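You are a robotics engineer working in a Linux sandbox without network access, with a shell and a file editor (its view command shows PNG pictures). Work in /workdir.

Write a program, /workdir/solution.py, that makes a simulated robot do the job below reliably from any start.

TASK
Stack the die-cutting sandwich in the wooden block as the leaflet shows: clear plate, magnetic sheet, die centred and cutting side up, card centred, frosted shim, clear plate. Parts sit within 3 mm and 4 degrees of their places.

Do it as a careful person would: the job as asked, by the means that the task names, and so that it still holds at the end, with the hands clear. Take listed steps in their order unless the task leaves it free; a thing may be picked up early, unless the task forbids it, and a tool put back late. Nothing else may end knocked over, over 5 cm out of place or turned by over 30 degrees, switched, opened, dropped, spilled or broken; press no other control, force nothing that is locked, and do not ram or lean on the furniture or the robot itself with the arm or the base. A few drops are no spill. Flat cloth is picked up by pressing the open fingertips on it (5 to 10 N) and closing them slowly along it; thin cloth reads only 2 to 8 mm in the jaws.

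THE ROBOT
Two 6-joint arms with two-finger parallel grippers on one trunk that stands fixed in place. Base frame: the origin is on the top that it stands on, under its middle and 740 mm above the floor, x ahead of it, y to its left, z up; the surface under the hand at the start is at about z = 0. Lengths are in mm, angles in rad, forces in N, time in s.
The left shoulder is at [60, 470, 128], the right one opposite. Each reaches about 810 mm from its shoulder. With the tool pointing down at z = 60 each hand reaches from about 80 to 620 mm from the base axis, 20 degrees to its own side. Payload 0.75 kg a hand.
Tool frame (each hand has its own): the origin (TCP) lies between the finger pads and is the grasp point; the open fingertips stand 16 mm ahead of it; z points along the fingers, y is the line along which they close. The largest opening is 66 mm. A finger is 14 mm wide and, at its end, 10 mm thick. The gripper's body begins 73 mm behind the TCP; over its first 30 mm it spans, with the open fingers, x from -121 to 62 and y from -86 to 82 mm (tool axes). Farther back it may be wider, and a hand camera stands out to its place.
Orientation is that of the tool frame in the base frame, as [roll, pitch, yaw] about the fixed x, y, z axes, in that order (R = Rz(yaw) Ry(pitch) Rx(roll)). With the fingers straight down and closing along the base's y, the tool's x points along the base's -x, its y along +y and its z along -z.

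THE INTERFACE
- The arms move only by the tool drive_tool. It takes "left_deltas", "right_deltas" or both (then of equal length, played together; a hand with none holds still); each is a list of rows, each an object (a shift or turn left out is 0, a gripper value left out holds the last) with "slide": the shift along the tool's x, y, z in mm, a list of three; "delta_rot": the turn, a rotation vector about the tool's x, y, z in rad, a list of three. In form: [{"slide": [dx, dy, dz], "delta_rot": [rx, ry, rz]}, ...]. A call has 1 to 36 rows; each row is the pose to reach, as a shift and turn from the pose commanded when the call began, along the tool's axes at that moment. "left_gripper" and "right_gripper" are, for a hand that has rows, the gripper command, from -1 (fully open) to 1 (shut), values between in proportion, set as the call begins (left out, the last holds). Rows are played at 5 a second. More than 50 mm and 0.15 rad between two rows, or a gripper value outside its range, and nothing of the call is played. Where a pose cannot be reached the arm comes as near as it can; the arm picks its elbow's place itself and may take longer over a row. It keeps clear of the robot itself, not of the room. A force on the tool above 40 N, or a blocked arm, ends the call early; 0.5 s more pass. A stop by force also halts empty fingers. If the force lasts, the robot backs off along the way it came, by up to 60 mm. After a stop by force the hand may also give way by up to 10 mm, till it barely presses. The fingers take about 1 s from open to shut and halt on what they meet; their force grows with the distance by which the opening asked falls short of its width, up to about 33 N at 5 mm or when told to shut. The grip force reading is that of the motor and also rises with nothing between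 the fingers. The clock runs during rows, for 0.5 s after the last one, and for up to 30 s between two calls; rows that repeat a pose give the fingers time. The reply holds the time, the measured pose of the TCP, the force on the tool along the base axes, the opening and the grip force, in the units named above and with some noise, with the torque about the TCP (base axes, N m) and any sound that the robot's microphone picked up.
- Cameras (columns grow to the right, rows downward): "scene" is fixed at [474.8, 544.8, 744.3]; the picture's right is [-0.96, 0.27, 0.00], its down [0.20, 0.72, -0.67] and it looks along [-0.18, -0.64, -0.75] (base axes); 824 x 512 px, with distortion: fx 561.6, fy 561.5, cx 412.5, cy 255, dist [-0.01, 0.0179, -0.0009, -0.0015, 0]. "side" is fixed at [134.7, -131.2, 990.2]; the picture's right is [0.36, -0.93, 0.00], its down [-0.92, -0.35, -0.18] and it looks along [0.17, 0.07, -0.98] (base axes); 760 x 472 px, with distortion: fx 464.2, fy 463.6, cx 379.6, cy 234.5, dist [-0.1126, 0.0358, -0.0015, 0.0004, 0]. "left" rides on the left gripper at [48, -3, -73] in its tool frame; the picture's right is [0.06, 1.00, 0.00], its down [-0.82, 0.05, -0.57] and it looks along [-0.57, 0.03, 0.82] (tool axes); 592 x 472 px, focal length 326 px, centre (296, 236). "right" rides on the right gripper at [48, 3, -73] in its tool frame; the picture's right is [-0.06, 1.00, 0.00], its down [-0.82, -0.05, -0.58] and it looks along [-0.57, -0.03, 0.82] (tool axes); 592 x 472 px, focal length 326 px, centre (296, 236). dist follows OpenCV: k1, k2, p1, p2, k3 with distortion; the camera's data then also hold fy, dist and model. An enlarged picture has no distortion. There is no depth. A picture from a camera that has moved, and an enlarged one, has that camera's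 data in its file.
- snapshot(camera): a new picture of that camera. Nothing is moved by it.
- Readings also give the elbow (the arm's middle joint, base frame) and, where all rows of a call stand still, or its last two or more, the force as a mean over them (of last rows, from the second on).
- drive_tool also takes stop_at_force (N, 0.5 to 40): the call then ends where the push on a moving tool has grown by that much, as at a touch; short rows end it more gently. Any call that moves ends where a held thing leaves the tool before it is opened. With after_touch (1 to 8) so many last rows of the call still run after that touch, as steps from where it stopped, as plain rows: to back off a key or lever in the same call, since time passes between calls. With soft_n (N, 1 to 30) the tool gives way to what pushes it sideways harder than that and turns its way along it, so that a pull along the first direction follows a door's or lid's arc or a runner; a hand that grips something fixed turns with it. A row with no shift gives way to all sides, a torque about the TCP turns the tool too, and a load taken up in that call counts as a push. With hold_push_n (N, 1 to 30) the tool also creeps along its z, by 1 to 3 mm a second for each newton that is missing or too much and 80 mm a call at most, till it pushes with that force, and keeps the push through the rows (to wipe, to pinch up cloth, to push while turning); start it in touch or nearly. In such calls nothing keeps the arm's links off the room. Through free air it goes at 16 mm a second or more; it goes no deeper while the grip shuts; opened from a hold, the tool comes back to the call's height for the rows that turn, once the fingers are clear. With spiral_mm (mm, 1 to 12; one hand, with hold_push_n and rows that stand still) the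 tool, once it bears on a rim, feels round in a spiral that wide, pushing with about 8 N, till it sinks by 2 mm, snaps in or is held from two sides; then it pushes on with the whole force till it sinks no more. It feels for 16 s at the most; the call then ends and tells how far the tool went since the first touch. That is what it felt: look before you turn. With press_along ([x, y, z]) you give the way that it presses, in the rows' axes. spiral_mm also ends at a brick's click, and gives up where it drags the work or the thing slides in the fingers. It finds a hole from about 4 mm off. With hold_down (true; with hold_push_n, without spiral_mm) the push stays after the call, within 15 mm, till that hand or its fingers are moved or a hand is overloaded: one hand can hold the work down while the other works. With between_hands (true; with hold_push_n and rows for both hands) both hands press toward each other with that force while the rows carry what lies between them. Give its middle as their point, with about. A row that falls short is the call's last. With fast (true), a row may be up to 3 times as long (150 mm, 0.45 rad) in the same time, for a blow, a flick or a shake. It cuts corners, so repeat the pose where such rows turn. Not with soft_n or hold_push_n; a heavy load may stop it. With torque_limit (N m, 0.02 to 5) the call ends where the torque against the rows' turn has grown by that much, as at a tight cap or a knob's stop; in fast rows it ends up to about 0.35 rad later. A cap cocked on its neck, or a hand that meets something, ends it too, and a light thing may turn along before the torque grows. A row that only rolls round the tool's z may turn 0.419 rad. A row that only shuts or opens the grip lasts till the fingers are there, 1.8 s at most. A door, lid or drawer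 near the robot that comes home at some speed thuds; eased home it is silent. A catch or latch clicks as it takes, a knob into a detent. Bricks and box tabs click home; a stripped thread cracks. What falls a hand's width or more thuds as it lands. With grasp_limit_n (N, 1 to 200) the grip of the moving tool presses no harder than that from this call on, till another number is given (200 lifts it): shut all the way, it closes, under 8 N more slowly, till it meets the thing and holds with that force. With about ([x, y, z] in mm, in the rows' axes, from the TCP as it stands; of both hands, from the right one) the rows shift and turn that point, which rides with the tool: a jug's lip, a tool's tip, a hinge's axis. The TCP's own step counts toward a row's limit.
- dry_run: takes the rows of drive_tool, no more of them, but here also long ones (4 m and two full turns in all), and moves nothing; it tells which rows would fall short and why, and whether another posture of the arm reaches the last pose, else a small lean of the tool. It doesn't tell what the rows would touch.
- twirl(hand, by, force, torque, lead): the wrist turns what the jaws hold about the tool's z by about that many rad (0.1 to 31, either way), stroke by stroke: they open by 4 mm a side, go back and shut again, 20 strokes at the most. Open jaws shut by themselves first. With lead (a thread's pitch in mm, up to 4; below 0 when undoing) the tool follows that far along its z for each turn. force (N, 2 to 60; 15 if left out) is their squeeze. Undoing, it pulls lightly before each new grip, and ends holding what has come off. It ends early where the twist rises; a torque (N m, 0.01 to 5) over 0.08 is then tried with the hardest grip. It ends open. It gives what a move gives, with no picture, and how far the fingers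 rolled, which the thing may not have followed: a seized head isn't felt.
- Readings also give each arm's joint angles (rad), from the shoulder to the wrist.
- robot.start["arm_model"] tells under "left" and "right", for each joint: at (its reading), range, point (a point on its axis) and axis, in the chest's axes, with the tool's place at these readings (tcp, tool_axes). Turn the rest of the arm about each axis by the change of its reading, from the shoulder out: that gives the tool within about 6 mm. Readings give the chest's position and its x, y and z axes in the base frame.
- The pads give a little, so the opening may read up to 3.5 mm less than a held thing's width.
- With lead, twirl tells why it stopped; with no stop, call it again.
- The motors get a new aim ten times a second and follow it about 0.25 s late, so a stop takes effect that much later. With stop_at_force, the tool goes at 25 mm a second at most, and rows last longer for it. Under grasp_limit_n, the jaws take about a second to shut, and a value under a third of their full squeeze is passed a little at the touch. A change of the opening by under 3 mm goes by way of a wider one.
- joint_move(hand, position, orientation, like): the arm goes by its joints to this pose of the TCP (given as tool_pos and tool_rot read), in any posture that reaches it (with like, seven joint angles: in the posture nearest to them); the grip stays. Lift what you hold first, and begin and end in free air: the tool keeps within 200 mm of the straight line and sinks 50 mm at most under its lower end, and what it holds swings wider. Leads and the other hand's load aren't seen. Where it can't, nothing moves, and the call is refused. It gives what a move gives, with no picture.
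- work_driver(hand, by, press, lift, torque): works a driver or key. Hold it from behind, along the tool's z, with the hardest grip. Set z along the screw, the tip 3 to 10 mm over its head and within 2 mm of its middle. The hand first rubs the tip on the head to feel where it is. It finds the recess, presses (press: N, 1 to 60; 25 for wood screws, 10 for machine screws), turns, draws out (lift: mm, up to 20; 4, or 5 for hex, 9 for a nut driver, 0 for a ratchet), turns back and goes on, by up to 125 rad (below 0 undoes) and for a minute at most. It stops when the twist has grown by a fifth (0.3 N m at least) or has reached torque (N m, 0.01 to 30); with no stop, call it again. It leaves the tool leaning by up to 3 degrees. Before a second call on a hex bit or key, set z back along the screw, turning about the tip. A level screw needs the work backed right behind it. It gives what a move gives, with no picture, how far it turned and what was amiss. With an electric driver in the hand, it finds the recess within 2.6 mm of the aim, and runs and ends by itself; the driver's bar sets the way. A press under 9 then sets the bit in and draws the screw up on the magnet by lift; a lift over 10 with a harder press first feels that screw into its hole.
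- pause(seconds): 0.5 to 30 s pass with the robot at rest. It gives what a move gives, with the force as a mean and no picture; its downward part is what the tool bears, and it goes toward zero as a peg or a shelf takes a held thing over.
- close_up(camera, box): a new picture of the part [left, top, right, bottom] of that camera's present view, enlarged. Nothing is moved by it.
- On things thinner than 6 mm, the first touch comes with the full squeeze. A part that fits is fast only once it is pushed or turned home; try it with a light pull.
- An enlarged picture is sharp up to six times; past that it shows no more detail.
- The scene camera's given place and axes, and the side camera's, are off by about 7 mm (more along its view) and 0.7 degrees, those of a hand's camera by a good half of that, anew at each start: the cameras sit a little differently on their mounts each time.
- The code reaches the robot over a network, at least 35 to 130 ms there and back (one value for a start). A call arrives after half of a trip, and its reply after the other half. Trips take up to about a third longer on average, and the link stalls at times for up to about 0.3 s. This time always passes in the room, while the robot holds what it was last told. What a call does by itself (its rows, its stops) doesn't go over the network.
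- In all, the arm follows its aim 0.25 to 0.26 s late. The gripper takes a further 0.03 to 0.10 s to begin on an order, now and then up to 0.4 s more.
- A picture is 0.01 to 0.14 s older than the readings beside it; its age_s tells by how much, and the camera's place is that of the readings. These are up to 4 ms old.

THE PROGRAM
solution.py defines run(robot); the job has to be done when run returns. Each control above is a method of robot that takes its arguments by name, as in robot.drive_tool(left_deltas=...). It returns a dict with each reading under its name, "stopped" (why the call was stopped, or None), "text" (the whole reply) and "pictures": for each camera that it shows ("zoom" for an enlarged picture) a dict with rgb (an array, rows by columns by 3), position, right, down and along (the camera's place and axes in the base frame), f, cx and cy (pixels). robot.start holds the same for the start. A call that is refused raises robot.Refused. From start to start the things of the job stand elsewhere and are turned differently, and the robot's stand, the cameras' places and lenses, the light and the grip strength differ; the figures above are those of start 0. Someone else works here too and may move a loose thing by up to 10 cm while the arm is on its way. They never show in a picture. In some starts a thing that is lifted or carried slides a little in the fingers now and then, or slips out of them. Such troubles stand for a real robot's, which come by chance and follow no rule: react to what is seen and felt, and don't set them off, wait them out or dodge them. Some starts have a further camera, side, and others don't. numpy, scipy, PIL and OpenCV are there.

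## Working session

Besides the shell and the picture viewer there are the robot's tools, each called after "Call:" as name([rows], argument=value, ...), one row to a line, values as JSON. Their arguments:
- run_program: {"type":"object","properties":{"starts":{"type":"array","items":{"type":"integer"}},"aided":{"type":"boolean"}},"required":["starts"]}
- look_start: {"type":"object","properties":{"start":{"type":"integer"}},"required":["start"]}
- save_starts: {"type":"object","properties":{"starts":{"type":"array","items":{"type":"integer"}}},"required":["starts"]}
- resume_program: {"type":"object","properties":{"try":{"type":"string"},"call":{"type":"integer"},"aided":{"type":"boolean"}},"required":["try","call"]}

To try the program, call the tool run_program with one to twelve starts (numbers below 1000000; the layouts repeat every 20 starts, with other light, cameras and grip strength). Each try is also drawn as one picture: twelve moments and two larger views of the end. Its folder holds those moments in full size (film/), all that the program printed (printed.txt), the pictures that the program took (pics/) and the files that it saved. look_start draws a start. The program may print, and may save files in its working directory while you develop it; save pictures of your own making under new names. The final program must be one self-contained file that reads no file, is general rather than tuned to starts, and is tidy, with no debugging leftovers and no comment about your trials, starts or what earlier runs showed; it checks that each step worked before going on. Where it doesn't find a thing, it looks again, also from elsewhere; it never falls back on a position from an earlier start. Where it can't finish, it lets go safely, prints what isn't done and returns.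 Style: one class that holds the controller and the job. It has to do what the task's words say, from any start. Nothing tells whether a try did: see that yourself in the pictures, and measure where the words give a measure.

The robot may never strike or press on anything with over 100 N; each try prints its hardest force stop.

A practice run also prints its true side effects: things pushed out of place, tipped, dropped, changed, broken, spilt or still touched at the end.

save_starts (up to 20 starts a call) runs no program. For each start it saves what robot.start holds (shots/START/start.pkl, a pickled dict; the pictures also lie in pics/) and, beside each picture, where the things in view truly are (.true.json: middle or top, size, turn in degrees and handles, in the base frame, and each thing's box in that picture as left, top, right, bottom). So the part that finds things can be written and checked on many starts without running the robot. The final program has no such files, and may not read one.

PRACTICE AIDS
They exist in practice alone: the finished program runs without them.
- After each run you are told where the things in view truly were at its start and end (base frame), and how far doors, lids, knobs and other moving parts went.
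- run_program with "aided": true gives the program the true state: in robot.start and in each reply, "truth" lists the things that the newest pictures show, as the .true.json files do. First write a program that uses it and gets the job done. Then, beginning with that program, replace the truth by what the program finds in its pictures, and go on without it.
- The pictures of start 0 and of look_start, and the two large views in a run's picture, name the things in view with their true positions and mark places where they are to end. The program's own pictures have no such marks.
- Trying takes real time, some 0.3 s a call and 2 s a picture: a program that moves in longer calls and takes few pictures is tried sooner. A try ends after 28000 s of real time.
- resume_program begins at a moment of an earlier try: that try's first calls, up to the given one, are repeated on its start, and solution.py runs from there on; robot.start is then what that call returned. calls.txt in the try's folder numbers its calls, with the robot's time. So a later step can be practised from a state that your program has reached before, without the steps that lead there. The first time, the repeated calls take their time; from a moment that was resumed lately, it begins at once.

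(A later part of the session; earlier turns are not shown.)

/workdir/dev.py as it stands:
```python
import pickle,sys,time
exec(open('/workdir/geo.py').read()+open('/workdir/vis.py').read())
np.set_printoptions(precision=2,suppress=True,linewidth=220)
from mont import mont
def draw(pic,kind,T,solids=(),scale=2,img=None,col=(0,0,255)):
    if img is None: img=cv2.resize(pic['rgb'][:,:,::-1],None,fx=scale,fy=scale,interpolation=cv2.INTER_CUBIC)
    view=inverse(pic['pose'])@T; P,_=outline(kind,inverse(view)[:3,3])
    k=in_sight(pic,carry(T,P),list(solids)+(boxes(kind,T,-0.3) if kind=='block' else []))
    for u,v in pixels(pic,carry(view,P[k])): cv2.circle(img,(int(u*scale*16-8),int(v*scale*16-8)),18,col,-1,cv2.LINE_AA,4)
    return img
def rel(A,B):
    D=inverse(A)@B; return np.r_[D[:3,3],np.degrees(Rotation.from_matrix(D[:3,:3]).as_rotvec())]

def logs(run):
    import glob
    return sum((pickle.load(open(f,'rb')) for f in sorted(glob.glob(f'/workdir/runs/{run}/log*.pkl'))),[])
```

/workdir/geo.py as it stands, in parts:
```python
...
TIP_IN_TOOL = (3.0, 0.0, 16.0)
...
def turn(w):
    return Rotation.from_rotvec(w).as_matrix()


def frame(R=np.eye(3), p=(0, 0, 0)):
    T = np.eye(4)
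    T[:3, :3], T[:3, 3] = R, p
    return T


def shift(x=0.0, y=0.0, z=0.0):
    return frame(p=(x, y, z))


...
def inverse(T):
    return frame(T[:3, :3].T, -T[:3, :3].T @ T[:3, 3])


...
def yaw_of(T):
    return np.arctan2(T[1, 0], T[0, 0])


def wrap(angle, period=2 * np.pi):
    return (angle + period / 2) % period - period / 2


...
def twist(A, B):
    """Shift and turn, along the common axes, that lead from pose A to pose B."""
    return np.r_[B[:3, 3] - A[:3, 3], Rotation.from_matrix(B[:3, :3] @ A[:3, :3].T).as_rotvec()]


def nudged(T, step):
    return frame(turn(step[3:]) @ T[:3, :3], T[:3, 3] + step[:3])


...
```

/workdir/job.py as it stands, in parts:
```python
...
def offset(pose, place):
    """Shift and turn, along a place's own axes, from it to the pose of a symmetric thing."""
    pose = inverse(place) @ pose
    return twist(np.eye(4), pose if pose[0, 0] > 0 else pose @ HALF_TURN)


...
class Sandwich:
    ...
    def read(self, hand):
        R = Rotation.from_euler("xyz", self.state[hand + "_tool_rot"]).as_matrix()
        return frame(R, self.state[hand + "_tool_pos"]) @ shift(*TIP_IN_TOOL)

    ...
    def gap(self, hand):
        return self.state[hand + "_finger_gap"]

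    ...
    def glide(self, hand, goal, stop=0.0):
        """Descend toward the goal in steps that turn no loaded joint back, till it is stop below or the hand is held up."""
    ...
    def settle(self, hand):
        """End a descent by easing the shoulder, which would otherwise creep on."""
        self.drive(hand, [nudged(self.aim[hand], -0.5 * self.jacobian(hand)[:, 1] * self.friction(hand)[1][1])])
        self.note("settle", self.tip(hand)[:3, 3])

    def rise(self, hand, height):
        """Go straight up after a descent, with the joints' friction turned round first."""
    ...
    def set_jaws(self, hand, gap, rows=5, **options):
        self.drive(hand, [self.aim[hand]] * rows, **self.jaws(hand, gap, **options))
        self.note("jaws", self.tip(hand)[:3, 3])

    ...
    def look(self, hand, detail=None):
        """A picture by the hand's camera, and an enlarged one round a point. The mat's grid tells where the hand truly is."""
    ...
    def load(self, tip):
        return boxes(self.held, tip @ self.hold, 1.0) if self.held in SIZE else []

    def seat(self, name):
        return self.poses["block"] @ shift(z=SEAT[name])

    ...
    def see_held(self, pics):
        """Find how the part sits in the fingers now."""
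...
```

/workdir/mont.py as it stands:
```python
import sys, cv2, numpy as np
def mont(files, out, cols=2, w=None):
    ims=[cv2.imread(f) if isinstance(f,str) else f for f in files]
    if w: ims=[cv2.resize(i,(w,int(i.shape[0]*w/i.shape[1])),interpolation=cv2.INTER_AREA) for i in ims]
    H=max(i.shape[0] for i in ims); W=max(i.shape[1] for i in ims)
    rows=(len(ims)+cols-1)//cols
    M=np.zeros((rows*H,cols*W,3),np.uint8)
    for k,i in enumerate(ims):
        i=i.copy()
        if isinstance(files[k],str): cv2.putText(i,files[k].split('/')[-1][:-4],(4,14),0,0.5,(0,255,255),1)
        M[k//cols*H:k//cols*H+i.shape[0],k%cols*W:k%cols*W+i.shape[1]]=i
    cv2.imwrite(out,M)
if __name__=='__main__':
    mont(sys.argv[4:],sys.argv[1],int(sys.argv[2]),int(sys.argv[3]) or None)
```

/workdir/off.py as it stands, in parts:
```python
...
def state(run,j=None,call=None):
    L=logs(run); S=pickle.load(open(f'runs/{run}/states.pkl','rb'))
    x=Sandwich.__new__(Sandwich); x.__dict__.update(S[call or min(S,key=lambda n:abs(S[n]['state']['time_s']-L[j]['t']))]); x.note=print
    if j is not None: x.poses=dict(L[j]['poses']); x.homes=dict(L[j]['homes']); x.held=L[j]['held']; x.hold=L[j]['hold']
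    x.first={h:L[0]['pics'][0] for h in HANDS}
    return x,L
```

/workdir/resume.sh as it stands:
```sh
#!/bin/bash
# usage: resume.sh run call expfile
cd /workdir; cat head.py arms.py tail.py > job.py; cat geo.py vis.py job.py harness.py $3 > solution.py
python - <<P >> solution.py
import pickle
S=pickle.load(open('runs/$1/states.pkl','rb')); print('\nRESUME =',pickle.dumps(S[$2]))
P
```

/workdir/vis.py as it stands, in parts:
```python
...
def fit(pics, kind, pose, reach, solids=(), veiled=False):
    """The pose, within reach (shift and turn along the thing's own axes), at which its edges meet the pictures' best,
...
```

```bash
cd /workdir; cat > t32.py <<'E'
import pickle,glob,sys,re,numpy as np
from dev import *
exec(open('geo.py').read())
np.set_printoptions(precision=1,suppress=True,linewidth=200)
for run in sorted(sum((glob.glob('/workdir/runs/'+a) for a in sys.argv[1:]),[])):
    try: S=pickle.load(open(run+'/states.pkl','rb'))
    except Exception: continue
    ns=sorted(S)
    for i,(a,b) in enumerate(zip(ns,ns[1:])):
        s,t=S[a],S[b]
        h=s['hand']
        if s['held']=='die' and t['held']=='die' and t['state'][h+'_finger_gap']>44 and s['state'][h+'_finger_gap']<42:
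            def tip(s):
                R=Rotation.from_euler('xyz',s['state'][h+'_tool_rot']).as_matrix()
                return nudged(s['base']@frame(R,s['state'][h+'_tool_pos'])@shift(*TIP_IN_TOOL),s['error'][h])
            T=tip(s); die=T@s['hold']; blk=s['poses']['block']
            if np.linalg.norm(twist(die,blk)[:2])>10: continue
            if i+4>=len(ns): continue
            u=S[ns[i+4]]
            rel0=(inverse(blk)@die)[:3,3]; rel1=(inverse(u['poses']['block'])@u['poses']['die'])[:3,3]
            if u['poses']['block'][:3,0]@blk[:3,0]<0: rel1=rel1*(-1,-1,1)
            mv=blk[:3,:3]@((rel1-rel0)*(1,1,0)); yaw=yaw_of(T)
            print(run[14:],a,h[0],'drop %.1f'%(rel0[2]-30),'at',rel0[:2],'->',rel1[:2],'tool xy',(turn([0,0,-yaw])@mv)[:2]*(1,-1),'hold',s['hold'][:3,3],'lean',np.degrees(np.arcsin(T[2,:2])),'dietilt',np.degrees(np.arcsin((inverse(T)@frame(np.eye(3)))[:3,:3]@die[:3,2]-(inverse(T)[:3,:3]@[0,0,1])))[:2],'yaw rel %.0f'%wrap(np.degrees(yaw-yaw_of(blk)),180),'tipmv',(inverse(T)@tip(t))[:3,3])
E
python t32.py '036_*' '033_*' '032_*' '031_*' '030_*' 2>&1 | sed 's/  */ /g; s/\[ /[/g'
```

```text
033_start11 110 l drop 7.7 at [-1. -0.5] -> [2. 2.] tool xy [-3.2 -2.4] hold [-1.9 0.1 -6.1] lean [0.2 -0.1] dietilt [0.1 0.5] yaw rel 76 tipmv [-0.2 -0.4 -18.6]
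033_start11 151 l drop 1.5 at [-1.3 -0.9] -> [-0.1 0.2] tool xy [-1.4 -0.9] hold [1.3 0.1 0.2] lean [-0.7 -0.8] dietilt [0.4 0.6] yaw rel 75 tipmv [-0.7 -0.3 -20.5]
033_start12 124 l drop 7.8 at [-1. 0.] -> [2.4 3. ] tool xy [-3.8 -2.5] hold [0.1 0.1 -6.7] lean [0.1 0.4] dietilt [-0.2 -0.4] yaw rel 75 tipmv [-1.3 -1.6 -17.6]
033_start12 203 l drop 1.8 at [-0.6 -0.5] -> [0.1 -0.2] tool xy [-0.5 -0.6] hold [1. 0.1 -0.1] lean [-0.3 0.1] dietilt [-0.1 -0.3] yaw rel 75 tipmv [-0.7 -0. -18.1]
033_start17 108 l drop 6.9 at [0.6 0.1] -> [-0.5 -1.7] tool xy [2. 0.5] hold [0.5 0. -5.2] lean [-0.5 -0.3] dietilt [0.6 0.1] yaw rel 75 tipmv [-0.7 -0.9 -17.8]
033_start19 109 l drop 8.4 at [-0.6 -0.1] -> [1.1 3.3] tool xy [-3.7 -0.8] hold [1. 0.2 -6.4] lean [0.9 0.4] dietilt [-0.3 -0.1] yaw rel 76 tipmv [0.5 0.3 -18.8]
033_start19 142 l drop 1.0 at [-1.1 0.4] -> [-1. -0.1] tool xy [0.5 -0.2] hold [1.3 0.1 0.1] lean [-0.1 0. ] dietilt [-0.2 -0.3] yaw rel 76 tipmv [1.8 0.8 -18.5]
033_start4 134 l drop 9.0 at [-0.5 -0.6] -> [1.3 1.8] tool xy [-1.9 -2.4] hold [1. -0. -7.4] lean [0.3 1.5] dietilt [-0.1 -1. ] yaw rel -75 tipmv [0. -0.4 -18.3]
033_start4 169 l drop 0.9 at [-0.4 0.8] -> [-0.7 3.2] tool xy [-0.9 -2.2] hold [-1.1 0. 0.5] lean [-1.5 -0.5] dietilt [0.6 -0.4] yaw rel -15 tipmv [0.6 0.6 -19.7]
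033_start4 201 l drop 0.7 at [-0. -0.4] -> [-0.1 1.2] tool xy [-0.4 -1.5] hold [3.2 0.1 0.7] lean [-1.5 -0.5] dietilt [0.8 -0.4] yaw rel -12 tipmv [1. 0.5 -19.4]
033_start5 125 l drop 5.8 at [0.4 -0.3] -> [0.7 -0.1] tool xy [-0.2 -0.3] hold [-1.4 0.1 -5.6] lean [0.4 -0.2] dietilt [-0.3 0.2] yaw rel 76 tipmv [-1.1 -1.7 -20.1]
033_start8 135 l drop 7.2 at [-0.1 -0.6] -> [0. -0.9] tool xy [0.2 -0.2] hold [-1.4 0.1 -5.4] lean [0.2 0.2] dietilt [0.1 -0.1] yaw rel 74 tipmv [0.1 -0.2 -17. ]
036_start200 114 l drop 9.4 at [-1.2 -0. ] -> [0.2 4.6] tool xy [-4.2 -2.5] hold [-0.6 0.1 -4.9] lean [-13.6 0.4] dietilt [-1.2 -0. ] yaw rel -76 tipmv [0.6 -0.3 1.3]
036_start200 163 r drop 2.8 at [0.3 -0. ] -> [2.1 -0.9] tool xy [0.4 -2. ] hold [1.6 0. -0.2] lean [-0.4 0.2] dietilt [-0.4 -0.2] yaw rel 76 tipmv [-0.1 1.5 0.1]
036_start200 215 r drop 3.3 at [-0. -0.6] -> [1.7 -0.3] tool xy [-0.7 -1.6] hold [1.4 0. -0.3] lean [-0.6 0.5] dietilt [-0.3 -0.4] yaw rel 75 tipmv [0.5 0.2 0.1]
036_start209 140 l drop 4.4 at [-0.8 -0.7] -> [-1.2 -0.5] tool xy [-0.1 0.4] hold [-1.2 0. -1.4] lean [0.4 -0.1] dietilt [-0. 0.] yaw rel 74 tipmv [0.5 -0.4 0.5]
036_start212 118 l drop 6.2 at [-0. -1.3] -> [1.7 -5.4] tool xy [3.6 -2.7] hold [-0.3 -0. -3.3] lean [0.1 -0. ] dietilt [0.1 0.1] yaw rel 75 tipmv [0.3 0. 0.2]
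036_start212 237 l drop 8.8 at [0.9 0.5] -> [-0.8 1.7] tool xy [-0.7 2. ] hold [3.1 0. -0.9] lean [-1.6 -2.7] dietilt [0.5 0.5] yaw rel 75 tipmv [-1. 1.9 0. ]
036_start214 126 l drop 9.2 at [-0.8 -0.8] -> [-1.9 -1. ] tool xy [0.4 1. ] hold [-1.8 0. -6.4] lean [-4.4 0.9] dietilt [-0.6 -0.8] yaw rel 75 tipmv [-1.2 -1.2 -0. ]
036_start214 174 l drop 3.1 at [-1.2 -0.8] -> [-0.2 -0.3] tool xy [-0.7 -0.8] hold [0.4 -0. -0.4] lean [0.2 0.1] dietilt [-0.5 -0.3] yaw rel 75 tipmv [-0.6 -0.8 0.1]
036_start215 125 l drop 7.6 at [-0.3 -0.4] -> [3.1 1. ] tool xy [-2.2 -3. ] hold [0.3 0.1 -4.9] lean [0.3 0.7] dietilt [-0.1 -0.4] yaw rel 76 tipmv [-0.1 -0.1 0.6]
036_start215 160 l drop 2.2 at [-0.8 -0.2] -> [2.6 1. ] tool xy [-2. -3.] hold [0.7 0.1 -1.1] lean [-0.1 0.3] dietilt [-0.2 -0.4] yaw rel 76 tipmv [0.1 -0.1 0.1]
036_start215 197 l drop 2.1 at [1.1 0. ] -> [2.1 1.3] tool xy [-1.5 -0.7] hold [-0.6 0.1 -0.2] lean [1.3 1.1] dietilt [-1.4 -1.3] yaw rel 75 tipmv [0. 0.2 0.2]
036_start216 128 l drop 10.0 at [-0.5 -0.6] -> [-0.6 -3.2] tool xy [2.5 -0.6] hold [-1. 0. -6.9] lean [0.3 0.4] dietilt [-0.1 -0.2] yaw rel 75 tipmv [-0. 0.3 0.7]
036_start216 162 l drop 2.5 at [-0.2 -0.3] -> [-3. -1.4] tool xy [1.8 2.4] hold [-2.1 0.1 -0.1] lean [0.3 0.4] dietilt [-0.2 -0.5] yaw rel 75 tipmv [0.4 0.2 0. ]
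036_start216 199 l drop 2.3 at [-0.8 -0.7] -> [1.6 -1.3] tool xy [-0.1 -2.5] hold [-0.3 0.1 0.1] lean [0.1 0.2] dietilt [-0.2 -0.3] yaw rel 76 tipmv [0.1 -0. 0. ]
036_start217 155 l drop 10.0 at [-1.1 -0.2] -> [-1.9 -0.3] tool xy [0.4 0.8] hold [2.2 0. -7.1] lean [0.2 0.2] dietilt [-0.2 -0.4] yaw rel 75 tipmv [-0.4 -0.2 -0. ]
036_start217 189 l drop 2.9 at [-0.6 0. ] -> [0.1 0.3] tool xy [-0.5 -0.7] hold [0.2 0.1 -0.3] lean [-0. -0.] dietilt [-0.1 -0.1] yaw rel 75 tipmv [0.4 0.2 0.4]
```

```bash
cd /workdir; cat > e8.py <<'E'


def where(x, tag):
    pics = x.look(x.hand)
    b = x.poses['block']
    guess = x.tip(x.hand) @ x.hold
    pose, share = fit(pics[:1], 'die', guess, (7, 7, 7, 0, 0, 0.1))
    t = [t for t in x.robot.things if 'die' in t['name']]
    print('WHERE', tag, 'in hand', (inverse(x.tip(x.hand)) @ pose)[:3, 3], 'in block', offset(pose, x.seat('die'))[:3], round(share, 2), 'tip', x.tip(x.hand)[:3, 3], 'gap', x.gap(x.hand), x.state[x.hand + '_gripper_force'], [(q['centre'], q['foot_top_z'], q['tilt']) for q in t])


def experiment(x):
    h = x.hand
    where(x, 'start')
    if VARIANT == 0:
        x.set_jaws(h, 49)
    if VARIANT == 1:
        x.set_jaws(h, 0, grasp_limit_n=1)
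        where(x, 'soft')
        x.set_jaws(h, 0, rows=10)
        where(x, 'soft2')
        x.set_jaws(h, 49)
    if VARIANT == 2:
        x.set_jaws(h, 42.8)
        where(x, 'loose')
        x.set_jaws(h, 49)
    if VARIANT == 3:
        x.set_jaws(h, 66)
    where(x, 'open')
E
mk(){ (cat e8.py; echo "VARIANT = $3") > tmp/ev.py; ./resume.sh $1 $2 tmp/ev.py; }; declare -f mk > mk.sh; mk 036_start215 125 1
```

```text
(no output)
```

Call:
resume_program(try="036_start215", call=125, aided=true)

```text
start 215: the program ran to its end; ended at 203 s after 10 calls; force stops 0; side effects: none; picture: runs/037_start215/film.png
truly, at the start (base frame, mm): lay-up block middle [224.0, 64.0, 31.0], turned -90.0 degrees; narrow cutting plate middle [196.0, 274.0, 19.0], turned -90.0 degrees; narrow magnetic sheet middle [323.0, -147.0, 18.0], turned -90.0 degrees; snowflake die middle [345.0, 123.0, 18.0], turned -90.0 degrees; card panel middle [344.0, 18.0, 18.0], turned -90.0 degrees; narrow frosted shim middle [326.0, 273.0, 18.0], turned -90.0 degrees; narrow cutting plate middle [193.0, -146.0, 19.0], turned -90.0 degrees; green project board middle [269.0, 64.0, 9.0], turned -90.0 degrees; sandwich leaflet middle [545.0, 59.0, 133.0], turned -91.0 degrees
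truly, at the end (base frame, mm): lay-up block middle [224.0, 62.0, 31.0], turned -90.0 degrees; narrow cutting plate middle [196.0, 274.0, 19.0], turned -90.0 degrees; narrow magnetic sheet middle [224.0, 62.0, 39.0], turned -90.0 degrees; snowflake die middle [224.0, 62.0, 40.0], turned -90.0 degrees; card panel middle [344.0, 18.0, 18.0], turned -90.0 degrees; narrow frosted shim middle [326.0, 273.0, 18.0], turned -90.0 degrees; narrow cutting plate middle [223.0, 61.0, 37.0], turned -90.0 degrees; green project board middle [269.0, 64.0, 9.0], turned -90.0 degrees; sandwich leaflet middle [545.0, 59.0, 133.0], turned -91.0 degrees
RE open in hand [ 0.63 -0.07  1.58] in block [-0.8  -0.39  0.49] 1.05 tip [-44.94  -1.5   32.06] gap 49.3 0.0 [([224.0, 62.0, 40.0], [39.0, 41.0], 0)]
```

```bash
cd /workdir; grep -h WHERE $(ls -d runs/* | tail -1)/trace.txt | sed 's/  */ /g'; . ./mk.sh; mk 036_start215 125 2
```

```text
WHERE start in hand [ 0.42 0.12 -4.32] in block [-0.49 0.25 7.39] 1.09 tip [-44.57 -1.89 33.07] gap 39.5 20.2 [([224.0, 62.0, 48.0], [46.0, 49.0], 1)]
WHERE soft in hand [ 0.55 0.11 -4.67] in block [-0.39 0.04 7.23] 1.1 tip [-44.65 -2.02 32.56] gap 40.7 2.1 [([224.0, 62.0, 47.0], [46.0, 49.0], 1)]
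WHERE soft2 in hand [ 0.65 0.11 -4.95] in block [-0.82 -0.15 7.12] 1.1 tip [-44.74 -1.6 32.16] gap 40.7 2.0 [([224.0, 62.0, 47.0], [45.0, 48.0], 1)]
WHERE open in hand [ 0.63 -0.07 1.58] in block [-0.8 -0.39 0.49] 1.05 tip [-44.94 -1.5 32.06] gap 49.3 0.0 [([224.0, 62.0, 40.0], [39.0, 41.0], 0)]
```

Call:
resume_program(try="036_start215", call=125, aided=true)

```text
start 215: the program ran to its end; ended at 200 s after 8 calls; force stops 0; side effects: none; picture: runs/038_start215/film.png
truly, at the start (base frame, mm): lay-up block middle [224.0, 64.0, 31.0], turned -90.0 degrees; narrow cutting plate middle [196.0, 274.0, 19.0], turned -90.0 degrees; narrow magnetic sheet middle [323.0, -147.0, 18.0], turned -90.0 degrees; snowflake die middle [345.0, 123.0, 18.0], turned -90.0 degrees; card panel middle [344.0, 18.0, 18.0], turned -90.0 degrees; narrow frosted shim middle [326.0, 273.0, 18.0], turned -90.0 degrees; narrow cutting plate middle [193.0, -146.0, 19.0], turned -90.0 degrees; green project board middle [269.0, 64.0, 9.0], turned -90.0 degrees; sandwich leaflet middle [545.0, 59.0, 133.0], turned -91.0 degrees
truly, at the end (base frame, mm): lay-up block middle [224.0, 62.0, 31.0], turned -90.0 degrees; narrow cutting plate middle [196.0, 274.0, 19.0], turned -90.0 degrees; narrow magnetic sheet middle [225.0, 62.0, 39.0], turned -90.0 degrees; snowflake die middle [225.0, 60.0, 40.0], turned -90.0 degrees; card panel middle [344.0, 18.0, 18.0], turned -90.0 degrees; narrow frosted shim middle [326.0, 273.0, 18.0], turned -90.0 degrees; narrow cutting plate middle [223.0, 61.0, 37.0], turned -90.0 degrees; green project board middle [269.0, 64.0, 9.0], turned -90.0 degrees; sandwich leaflet middle [545.0, 59.0, 133.0], turned -91.0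 degrees
WHERE open in hand [-0.96 -1.53  1.55] in block [1.11 1.08 0.8 ] 1.08 tip [-44.64  -1.6   32.36] gap 48.7 0.0 [([225.0, 60.0, 40.0], [39.0, 41.0], 0)]
```

```bash
cd /workdir; grep -h WHERE $(ls -d runs/* | tail -1)/trace.txt | sed 's/  */ /g'
```

```text
WHERE start in hand [ 0.7 0.05 -4.26] in block [-0.5 -0.04 7.33] 0.99 tip [-44.57 -1.89 33.07] gap 39.5 20.2 [([224.0, 62.0, 48.0], [46.0, 49.0], 1)]
WHERE loose in hand [-0.91 -1.48 2.14] in block [1.34 1.04 0.61] 1.07 tip [-44.64 -1.9 32.76] gap 42.6 0.0 [([225.0, 60.0, 40.0], [39.0, 41.0], 0)]
WHERE open in hand [-0.96 -1.53 1.55] in block [1.11 1.08 0.8 ] 1.08 tip [-44.64 -1.6 32.36] gap 48.7 0.0 [([225.0, 60.0, 40.0], [39.0, 41.0], 0)]
```

```bash
cd /workdir; sed -i "/x.set_jaws(h, 0, rows=10)/d; /soft2/d" e8.py; . ./mk.sh; mk 036_start215 160 1
```

```text
(no output)
```

Call:
resume_program(try="036_start215", call=160, aided=true)

```text
start 215: the program ran to its end; ended at 247 s after 8 calls; force stops 0; side effects: none; picture: runs/039_start215/film.png
truly, at the start (base frame, mm): lay-up block middle [224.0, 64.0, 31.0], turned -90.0 degrees; narrow cutting plate middle [196.0, 274.0, 19.0], turned -90.0 degrees; narrow magnetic sheet middle [323.0, -147.0, 18.0], turned -90.0 degrees; snowflake die middle [345.0, 123.0, 18.0], turned -90.0 degrees; card panel middle [344.0, 18.0, 18.0], turned -90.0 degrees; narrow frosted shim middle [326.0, 273.0, 18.0], turned -90.0 degrees; narrow cutting plate middle [193.0, -146.0, 19.0], turned -90.0 degrees; green project board middle [269.0, 64.0, 9.0], turned -90.0 degrees; sandwich leaflet middle [545.0, 59.0, 133.0], turned -91.0 degrees
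truly, at the end (base frame, mm): lay-up block middle [224.0, 62.0, 31.0], turned -90.0 degrees; narrow cutting plate middle [196.0, 274.0, 19.0], turned -90.0 degrees; narrow magnetic sheet middle [225.0, 63.0, 39.0], turned -90.0 degrees; snowflake die middle [226.0, 60.0, 40.0], turned -89.0 degrees; card panel middle [344.0, 18.0, 18.0], turned -90.0 degrees; narrow frosted shim middle [326.0, 273.0, 18.0], turned -90.0 degrees; narrow cutting plate middle [224.0, 63.0, 37.0], turned -90.0 degrees; green project board middle [269.0, 64.0, 9.0], turned -90.0 degrees; sandwich leaflet middle [545.0, 59.0, 133.0], turned -91.0 degrees
WHERE open in hand [ 0.02 -1.69  1.3 ] in block [0.4  0.36 0.88] 1.12 tip [-43.8   -1.59  32.19] gap 49.5 0.0 [([226.0, 60.0, 40.0], [39.0, 41.0], 0)]
```

```bash
cd /workdir; grep -h WHERE $(ls -d runs/* | tail -1)/trace.txt | sed 's/  */ /g'; . ./mk.sh; mk 036_start216 128 1
```

```text
WHERE start in hand [1.47 0.01 0.29] in block [-1.81 -0.74 1.9 ] 0.97 tip [-43.89 -1.38 32.19] gap 39.5 20.1 [([224.0, 63.0, 43.0], [41.0, 44.0], 1)]
WHERE soft in hand [1.47 0.03 0.27] in block [-1.73 -0.62 1.92] 0.98 tip [-43.79 -1.48 32.19] gap 40.2 1.9 [([224.0, 63.0, 43.0], [41.0, 44.0], 1)]
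WHERE open in hand [ 0.02 -1.69 1.3 ] in block [0.4 0.36 0.88] 1.12 tip [-43.8 -1.59 32.19] gap 49.5 0.0 [([226.0, 60.0, 40.0], [39.0, 41.0], 0)]
```

Call:
resume_program(try="036_start216", call=128, aided=true)

```text
start 216: the program ran to its end; ended at 197 s after 8 calls; force stops 0; side effects: none; picture: runs/040_start216/film.png
truly, at the start (base frame, mm): lay-up block middle [220.0, 66.0, 31.0], turned -88.0 degrees; narrow cutting plate middle [183.0, 275.0, 19.0], turned -88.0 degrees; narrow magnetic sheet middle [326.0, -141.0, 18.0], turned -88.0 degrees; snowflake die middle [338.0, 129.0, 18.0], turned -88.0 degrees; card panel middle [341.0, 24.0, 18.0], turned -88.0 degrees; narrow frosted shim middle [313.0, 279.0, 18.0], turned -88.0 degrees; narrow cutting plate middle [196.0, -145.0, 19.0], turned -88.0 degrees; green project board middle [264.0, 67.0, 9.0], turned -88.0 degrees; sandwich leaflet middle [540.0, 38.0, 133.0], turned -91.0 degrees
truly, at the end (base frame, mm): lay-up block middle [219.0, 66.0, 31.0], turned -89.0 degrees; narrow cutting plate middle [183.0, 275.0, 19.0], turned -88.0 degrees; narrow magnetic sheet middle [219.0, 66.0, 39.0], turned -89.0 degrees; snowflake die middle [217.0, 65.0, 40.0], turned -89.0 degrees; card panel middle [341.0, 24.0, 18.0], turned -88.0 degrees; narrow frosted shim middle [313.0, 279.0, 18.0], turned -88.0 degrees; narrow cutting plate middle [219.0, 65.0, 37.0], turned -89.0 degrees; green project board middle [264.0, 67.0, 9.0], turned -88.0 degrees; sandwich leaflet middle [540.0, 38.0, 133.0], turned -91.0 degrees
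RE open in hand [-0.7  -0.37  2.52] in block [-0.52 -1.81 -0.08] 1.09 tip [-47.43   0.49  32.44] gap 49.5 0.0 [([217.0, 65.0, 40.0], [39.0, 41.0], 0)]
```

```bash
cd /workdir; grep -h WHERE $(ls -d runs/* | tail -1)/trace.txt | sed 's/  */ /g'; . ./mk.sh; mk 036_start216 162 1
```

```text
WHERE start in hand [-1.37 0.08 -6.73] in block [-0.4 -1.14 9.46] 1.09 tip [-47.54 0.2 32.74] gap 39.4 18.2 [([217.0, 65.0, 51.0], [50.0, 52.0], 1)]
WHERE soft in hand [-1.3 0.06 -6.83] in block [-0.49 -1.11 9.37] 1.1 tip [-47.44 0.29 32.54] gap 40.5 2.3 [([217.0, 65.0, 51.0], [49.0, 52.0], 1)]
WHERE open in hand [-0.7 -0.37 2.52] in block [-0.52 -1.81 -0.08] 1.09 tip [-47.43 0.49 32.44] gap 49.5 0.0 [([217.0, 65.0, 40.0], [39.0, 41.0], 0)]
```

Call:
resume_program(try="036_start216", call=162, aided=true)

```text
start 216: the program ran to its end; ended at 238 s after 8 calls; force stops 0; side effects: none; picture: runs/041_start216/film.png
truly, at the start (base frame, mm): lay-up block middle [220.0, 66.0, 31.0], turned -88.0 degrees; narrow cutting plate middle [183.0, 275.0, 19.0], turned -88.0 degrees; narrow magnetic sheet middle [326.0, -141.0, 18.0], turned -88.0 degrees; snowflake die middle [338.0, 129.0, 18.0], turned -88.0 degrees; card panel middle [341.0, 24.0, 18.0], turned -88.0 degrees; narrow frosted shim middle [313.0, 279.0, 18.0], turned -88.0 degrees; narrow cutting plate middle [196.0, -145.0, 19.0], turned -88.0 degrees; green project board middle [264.0, 67.0, 9.0], turned -88.0 degrees; sandwich leaflet middle [540.0, 38.0, 133.0], turned -91.0 degrees
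truly, at the end (base frame, mm): lay-up block middle [219.0, 66.0, 31.0], turned -89.0 degrees; narrow cutting plate middle [183.0, 275.0, 19.0], turned -88.0 degrees; narrow magnetic sheet middle [219.0, 66.0, 39.0], turned -89.0 degrees; snowflake die middle [211.0, 70.0, 40.0], turned -88.0 degrees; card panel middle [341.0, 24.0, 18.0], turned -88.0 degrees; narrow frosted shim middle [313.0, 279.0, 18.0], turned -88.0 degrees; narrow cutting plate middle [219.0, 66.0, 37.0], turned -89.0 degrees; green project board middle [264.0, 67.0, 9.0], turned -88.0 degrees; sandwich leaflet middle [540.0, 38.0, 133.0], turned -91.0 degrees
WHERE open in hand [7.24 2.48 1.91] in block [-4.49 -8.85  0.99] 1.18 tip [-47.23   0.14  32.9 ] gap 49.5 0.1 [([211.0, 70.0, 40.0], [39.0, 41.0], 0)]
```

```bash
cd /workdir; grep -h WHERE $(ls -d runs/* | tail -1)/trace.txt | sed 's/  */ /g'; . ./mk.sh; mk 036_start200 114 1
```

```text
WHERE start in hand [2.5 0. 0.49] in block [-1.21 -4.43 2.79] 1.03 tip [-46.78 0.4 33.27] gap 39.4 18.1 [([215.0, 66.0, 44.0], [42.0, 45.0], 0)]
WHERE soft in hand [2.52 0.01 0.46] in block [-1.42 -4.54 2.63] 1.04 tip [-46.87 0.61 33.07] gap 40.3 2.4 [([215.0, 66.0, 43.0], [42.0, 45.0], 0)]
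WHERE open in hand [7.24 2.48 1.91] in block [-4.49 -8.85 0.99] 1.18 tip [-47.23 0.14 32.9 ] gap 49.5 0.1 [([211.0, 70.0, 40.0], [39.0, 41.0], 0)]
```

Call:
resume_program(try="036_start200", call=114, aided=true)

```text
start 200: the program ran to its end; ended at 204 s after 8 calls; force stops 0; side effects: none; picture: runs/042_start200/film.png
truly, at the start (base frame, mm): lay-up block middle [299.0, -49.0, 31.0], turned -13.0 degrees; narrow cutting plate middle [288.0, 178.0, 19.0], turned -89.0 degrees; narrow magnetic sheet middle [424.0, -240.0, 18.0], turned -89.0 degrees; snowflake die middle [440.0, 31.0, 18.0], turned -89.0 degrees; card panel middle [442.0, -74.0, 18.0], turned -89.0 degrees; narrow frosted shim middle [418.0, 180.0, 18.0], turned -89.0 degrees; narrow cutting plate middle [294.0, -241.0, 19.0], turned -89.0 degrees; green project board middle [366.0, -30.0, 9.0], turned -89.0 degrees; sandwich leaflet middle [638.0, -42.0, 133.0], turned -89.0 degrees
truly, at the end (base frame, mm): lay-up block middle [299.0, -50.0, 31.0], turned -13.0 degrees; narrow cutting plate middle [288.0, 178.0, 19.0], turned -89.0 degrees; narrow magnetic sheet middle [299.0, -49.0, 39.0], turned 167.0 degrees; snowflake die middle [299.0, -49.0, 40.0], turned 166.0 degrees; card panel middle [442.0, -74.0, 18.0], turned -89.0 degrees; narrow frosted shim middle [418.0, 180.0, 18.0], turned -89.0 degrees; narrow cutting plate middle [298.0, -50.0, 37.0], turned 168.0 degrees; green project board middle [366.0, -30.0, 9.0], turned -89.0 degrees; sandwich leaflet middle [638.0, -42.0, 133.0], turned -89.0 degrees
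E open in hand [ 0.87 -0.12  1.71] in block [ 0.47 -0.54  1.03] 0.99 tip [-67.05 -17.55  32.89] gap 49.1 0.0 [([299.0, -49.0, 40.0], [39.0, 41.0], 0)]
```

```bash
cd /workdir; grep -h WHERE $(ls -d runs/* | tail -1)/trace.txt | sed 's/  */ /g'
```

```text
WHERE start in hand [-0.85 0.09 -4.54] in block [-0.2 -0. 7.6] 1.01 tip [-66.67 -17.99 32.99] gap 39.7 19.1 [([299.0, -49.0, 47.0], [45.0, 49.0], 2)]
WHERE soft in hand [-0.87 0.09 -4.5 ] in block [ 0.71 -0.86 7.32] 1.01 tip [-67.37 -16.89 32.74] gap 40.3 3.5 [([299.0, -48.0, 47.0], [45.0, 49.0], 2)]
WHERE open in hand [ 0.87 -0.12 1.71] in block [ 0.47 -0.54 1.03] 0.99 tip [-67.05 -17.55 32.89] gap 49.1 0.0 [([299.0, -49.0, 40.0], [39.0, 41.0], 0)]
```

```bash
cd /workdir; cat >> e8.py <<'E'


def experiment(x):
    h = x.hand
    where(x, 'start')
    x.see_held(x.look(h))
    goal = shift(z=-x.press) @ x.seat('die') @ inverse(x.hold) if 0 else None
    here = x.tip(h)
    left = offset(here @ x.hold, x.seat('die'))[2]
    x.glide(h, shift(z=-left - 0.7) @ here)
    x.settle(h)
    where(x, 'down')
    if VARIANT:
        x.set_jaws(h, 0, grasp_limit_n=1)
        where(x, 'soft')
    x.set_jaws(h, 49)
    where(x, 'open')
    x.rise(h, 20)
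    where(x, 'up')
E
. ./mk.sh; mk 036_start216 162 1
```

```text
(no output)
```

Call:
resume_program(try="036_start216", call=162, aided=true)

```text
start 216: the program ran to its end; ended at 246 s after 18 calls; force stops 0; side effects: none; picture: runs/043_start216/film.png
truly, at the start (base frame, mm): lay-up block middle [220.0, 66.0, 31.0], turned -88.0 degrees; narrow cutting plate middle [183.0, 275.0, 19.0], turned -88.0 degrees; narrow magnetic sheet middle [326.0, -141.0, 18.0], turned -88.0 degrees; snowflake die middle [338.0, 129.0, 18.0], turned -88.0 degrees; card panel middle [341.0, 24.0, 18.0], turned -88.0 degrees; narrow frosted shim middle [313.0, 279.0, 18.0], turned -88.0 degrees; narrow cutting plate middle [196.0, -145.0, 19.0], turned -88.0 degrees; green project board middle [264.0, 67.0, 9.0], turned -88.0 degrees; sandwich leaflet middle [540.0, 38.0, 133.0], turned -91.0 degrees
truly, at the end (base frame, mm): lay-up block middle [219.0, 66.0, 31.0], turned -89.0 degrees; narrow cutting plate middle [183.0, 275.0, 19.0], turned -88.0 degrees; narrow magnetic sheet middle [220.0, 66.0, 39.0], turned -89.0 degrees; snowflake die middle [215.0, 66.0, 40.0], turned -88.0 degrees; card panel middle [341.0, 24.0, 18.0], turned -88.0 degrees; narrow frosted shim middle [313.0, 279.0, 18.0], turned -88.0 degrees; narrow cutting plate middle [219.0, 66.0, 37.0], turned -89.0 degrees; green project board middle [264.0, 67.0, 9.0], turned -88.0 degrees; sandwich leaflet middle [540.0, 38.0, 133.0], turned -91.0 degrees
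E up in hand [11.26 -0.97 -5.91] in block [ -2.18 -13.89  23.82] 0.23 tip [-47.53   0.11  47.92] gap 49.4 0.1 [([215.0, 66.0, 40.0], [39.0, 41.0], 0)]
```

```bash
cd /workdir; grep -h "WHERE\|>>" $(ls -d runs/* | tail -1)/trace.txt | sed 's/  */ /g'; . ./mk.sh; mk 036_start215 160 1
```

```text
 >> 1 snapshot block (219.0, 66.0, 31.0, -89.0, 0)
 >> 1 snapshot sheet (0.0 0.0) z [38.0, 39.0] yaw 0 tilt 0
 >> 1 snapshot die (-0.1 -4.0) z [42.0, 45.0] yaw 1 tilt 0
 >> 1 snapshot plate (0.0 0.0) z [35.0, 38.0] yaw 0 tilt 0
WHERE start in hand [ 2.52 -0. 0.43] in block [-1.21 -4.44 2.85] 1.02 tip [-46.78 0.4 33.27] gap 39.4 18.1 [([215.0, 66.0, 44.0], [42.0, 45.0], 0)]
 >> 3 drive_tool die (-0.1 -4.0) z [42.0, 45.0] yaw 1 tilt 0
 >> 4 drive_tool die (0.9 -4.0) z [42.0, 44.0] yaw 1 tilt 0
 >> 5 drive_tool sheet (1.0 1.0) z [38.0, 39.0] yaw 0 tilt 0
 >> 5 drive_tool die (-0.1 -4.0) z [41.0, 43.0] yaw 1 tilt 0
 >> 6 drive_tool die (0.9 -4.0) z [40.0, 43.0] yaw 1 tilt 0
 >> 7 drive_tool sheet (1.0 1.0) z [38.0, 39.0] yaw 0 tilt 0
 >> 7 drive_tool die (0.9 -4.0) z [39.0, 41.0] yaw 1 tilt 0
 >> 7 drive_tool plate (0.0 0.0) z [35.0, 38.0] yaw 0 tilt 0
WHERE down in hand [ 2.75 0.01 -0.46] in block [-0.36 -4.62 -0.05] 1.11 tip [-46.74 -0.52 29.51] gap 39.6 18.6 [([215.0, 65.0, 40.0], [39.0, 41.0], 0)]
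WHERE soft in hand [ 2.7 0.03 -0.36] in block [ 0.07 -4.58 -0.16] 1.12 tip [-46.76 -0.95 29.51] gap 40.3 2.5 [([215.0, 65.0, 40.0], [39.0, 41.0], 0)]
 >> 12 drive_tool sheet (0.0 1.0) z [38.0, 39.0] yaw 0 tilt 0
 >> 12 drive_tool die (-0.1 -4.0) z [39.0, 41.0] yaw 1 tilt 0
WHERE open in hand [ 2.42 2.7 -0.22] in block [-0.85 -4.56 -0.27] 1.11 tip [-47.69 -2.54 29.6 ] gap 49.3 0.0 [([215.0, 66.0, 40.0], [39.0, 41.0], 0)]
 >> 14 drive_tool sheet (0.0 1.0) z [38.0, 39.0] yaw 0 tilt 0
 >> 14 drive_tool plate (0.0 0.0) z [35.0, 38.0] yaw 0 tilt 0
WHERE up in hand [11.26 -0.97 -5.91] in block [ -2.18 -13.89 23.82] 0.23 tip [-47.53 0.11 47.92] gap 49.4 0.1 [([215.0, 66.0, 40.0], [39.0, 41.0], 0)]
```

Call:
resume_program(try="036_start215", call=160, aided=true)

```text
start 215: the program ran to its end; ended at 256 s after 18 calls; force stops 0; side effects: none; picture: runs/044_start215/film.png
truly, at the start (base frame, mm): lay-up block middle [224.0, 64.0, 31.0], turned -90.0 degrees; narrow cutting plate middle [196.0, 274.0, 19.0], turned -90.0 degrees; narrow magnetic sheet middle [323.0, -147.0, 18.0], turned -90.0 degrees; snowflake die middle [345.0, 123.0, 18.0], turned -90.0 degrees; card panel middle [344.0, 18.0, 18.0], turned -90.0 degrees; narrow frosted shim middle [326.0, 273.0, 18.0], turned -90.0 degrees; narrow cutting plate middle [193.0, -146.0, 19.0], turned -90.0 degrees; green project board middle [269.0, 64.0, 9.0], turned -90.0 degrees; sandwich leaflet middle [545.0, 59.0, 133.0], turned -91.0 degrees
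truly, at the end (base frame, mm): lay-up block middle [224.0, 62.0, 31.0], turned -90.0 degrees; narrow cutting plate middle [196.0, 274.0, 19.0], turned -90.0 degrees; narrow magnetic sheet middle [224.0, 61.0, 39.0], turned -90.0 degrees; snowflake die middle [225.0, 60.0, 40.0], turned -90.0 degrees; card panel middle [344.0, 18.0, 18.0], turned -90.0 degrees; narrow frosted shim middle [326.0, 273.0, 18.0], turned -90.0 degrees; narrow cutting plate middle [223.0, 61.0, 37.0], turned -90.0 degrees; green project board middle [269.0, 63.0, 9.0], turned -90.0 degrees; sandwich leaflet middle [545.0, 59.0, 133.0], turned -91.0 degrees
HERE up in hand [ 3.28 -2.28 16.94] in block [ 0.87 -0.83  2.31] 1.06 tip [-41.82  -2.22  49.27] gap 49.5 0.0 [([225.0, 60.0, 40.0], [39.0, 41.0], 0)]
```

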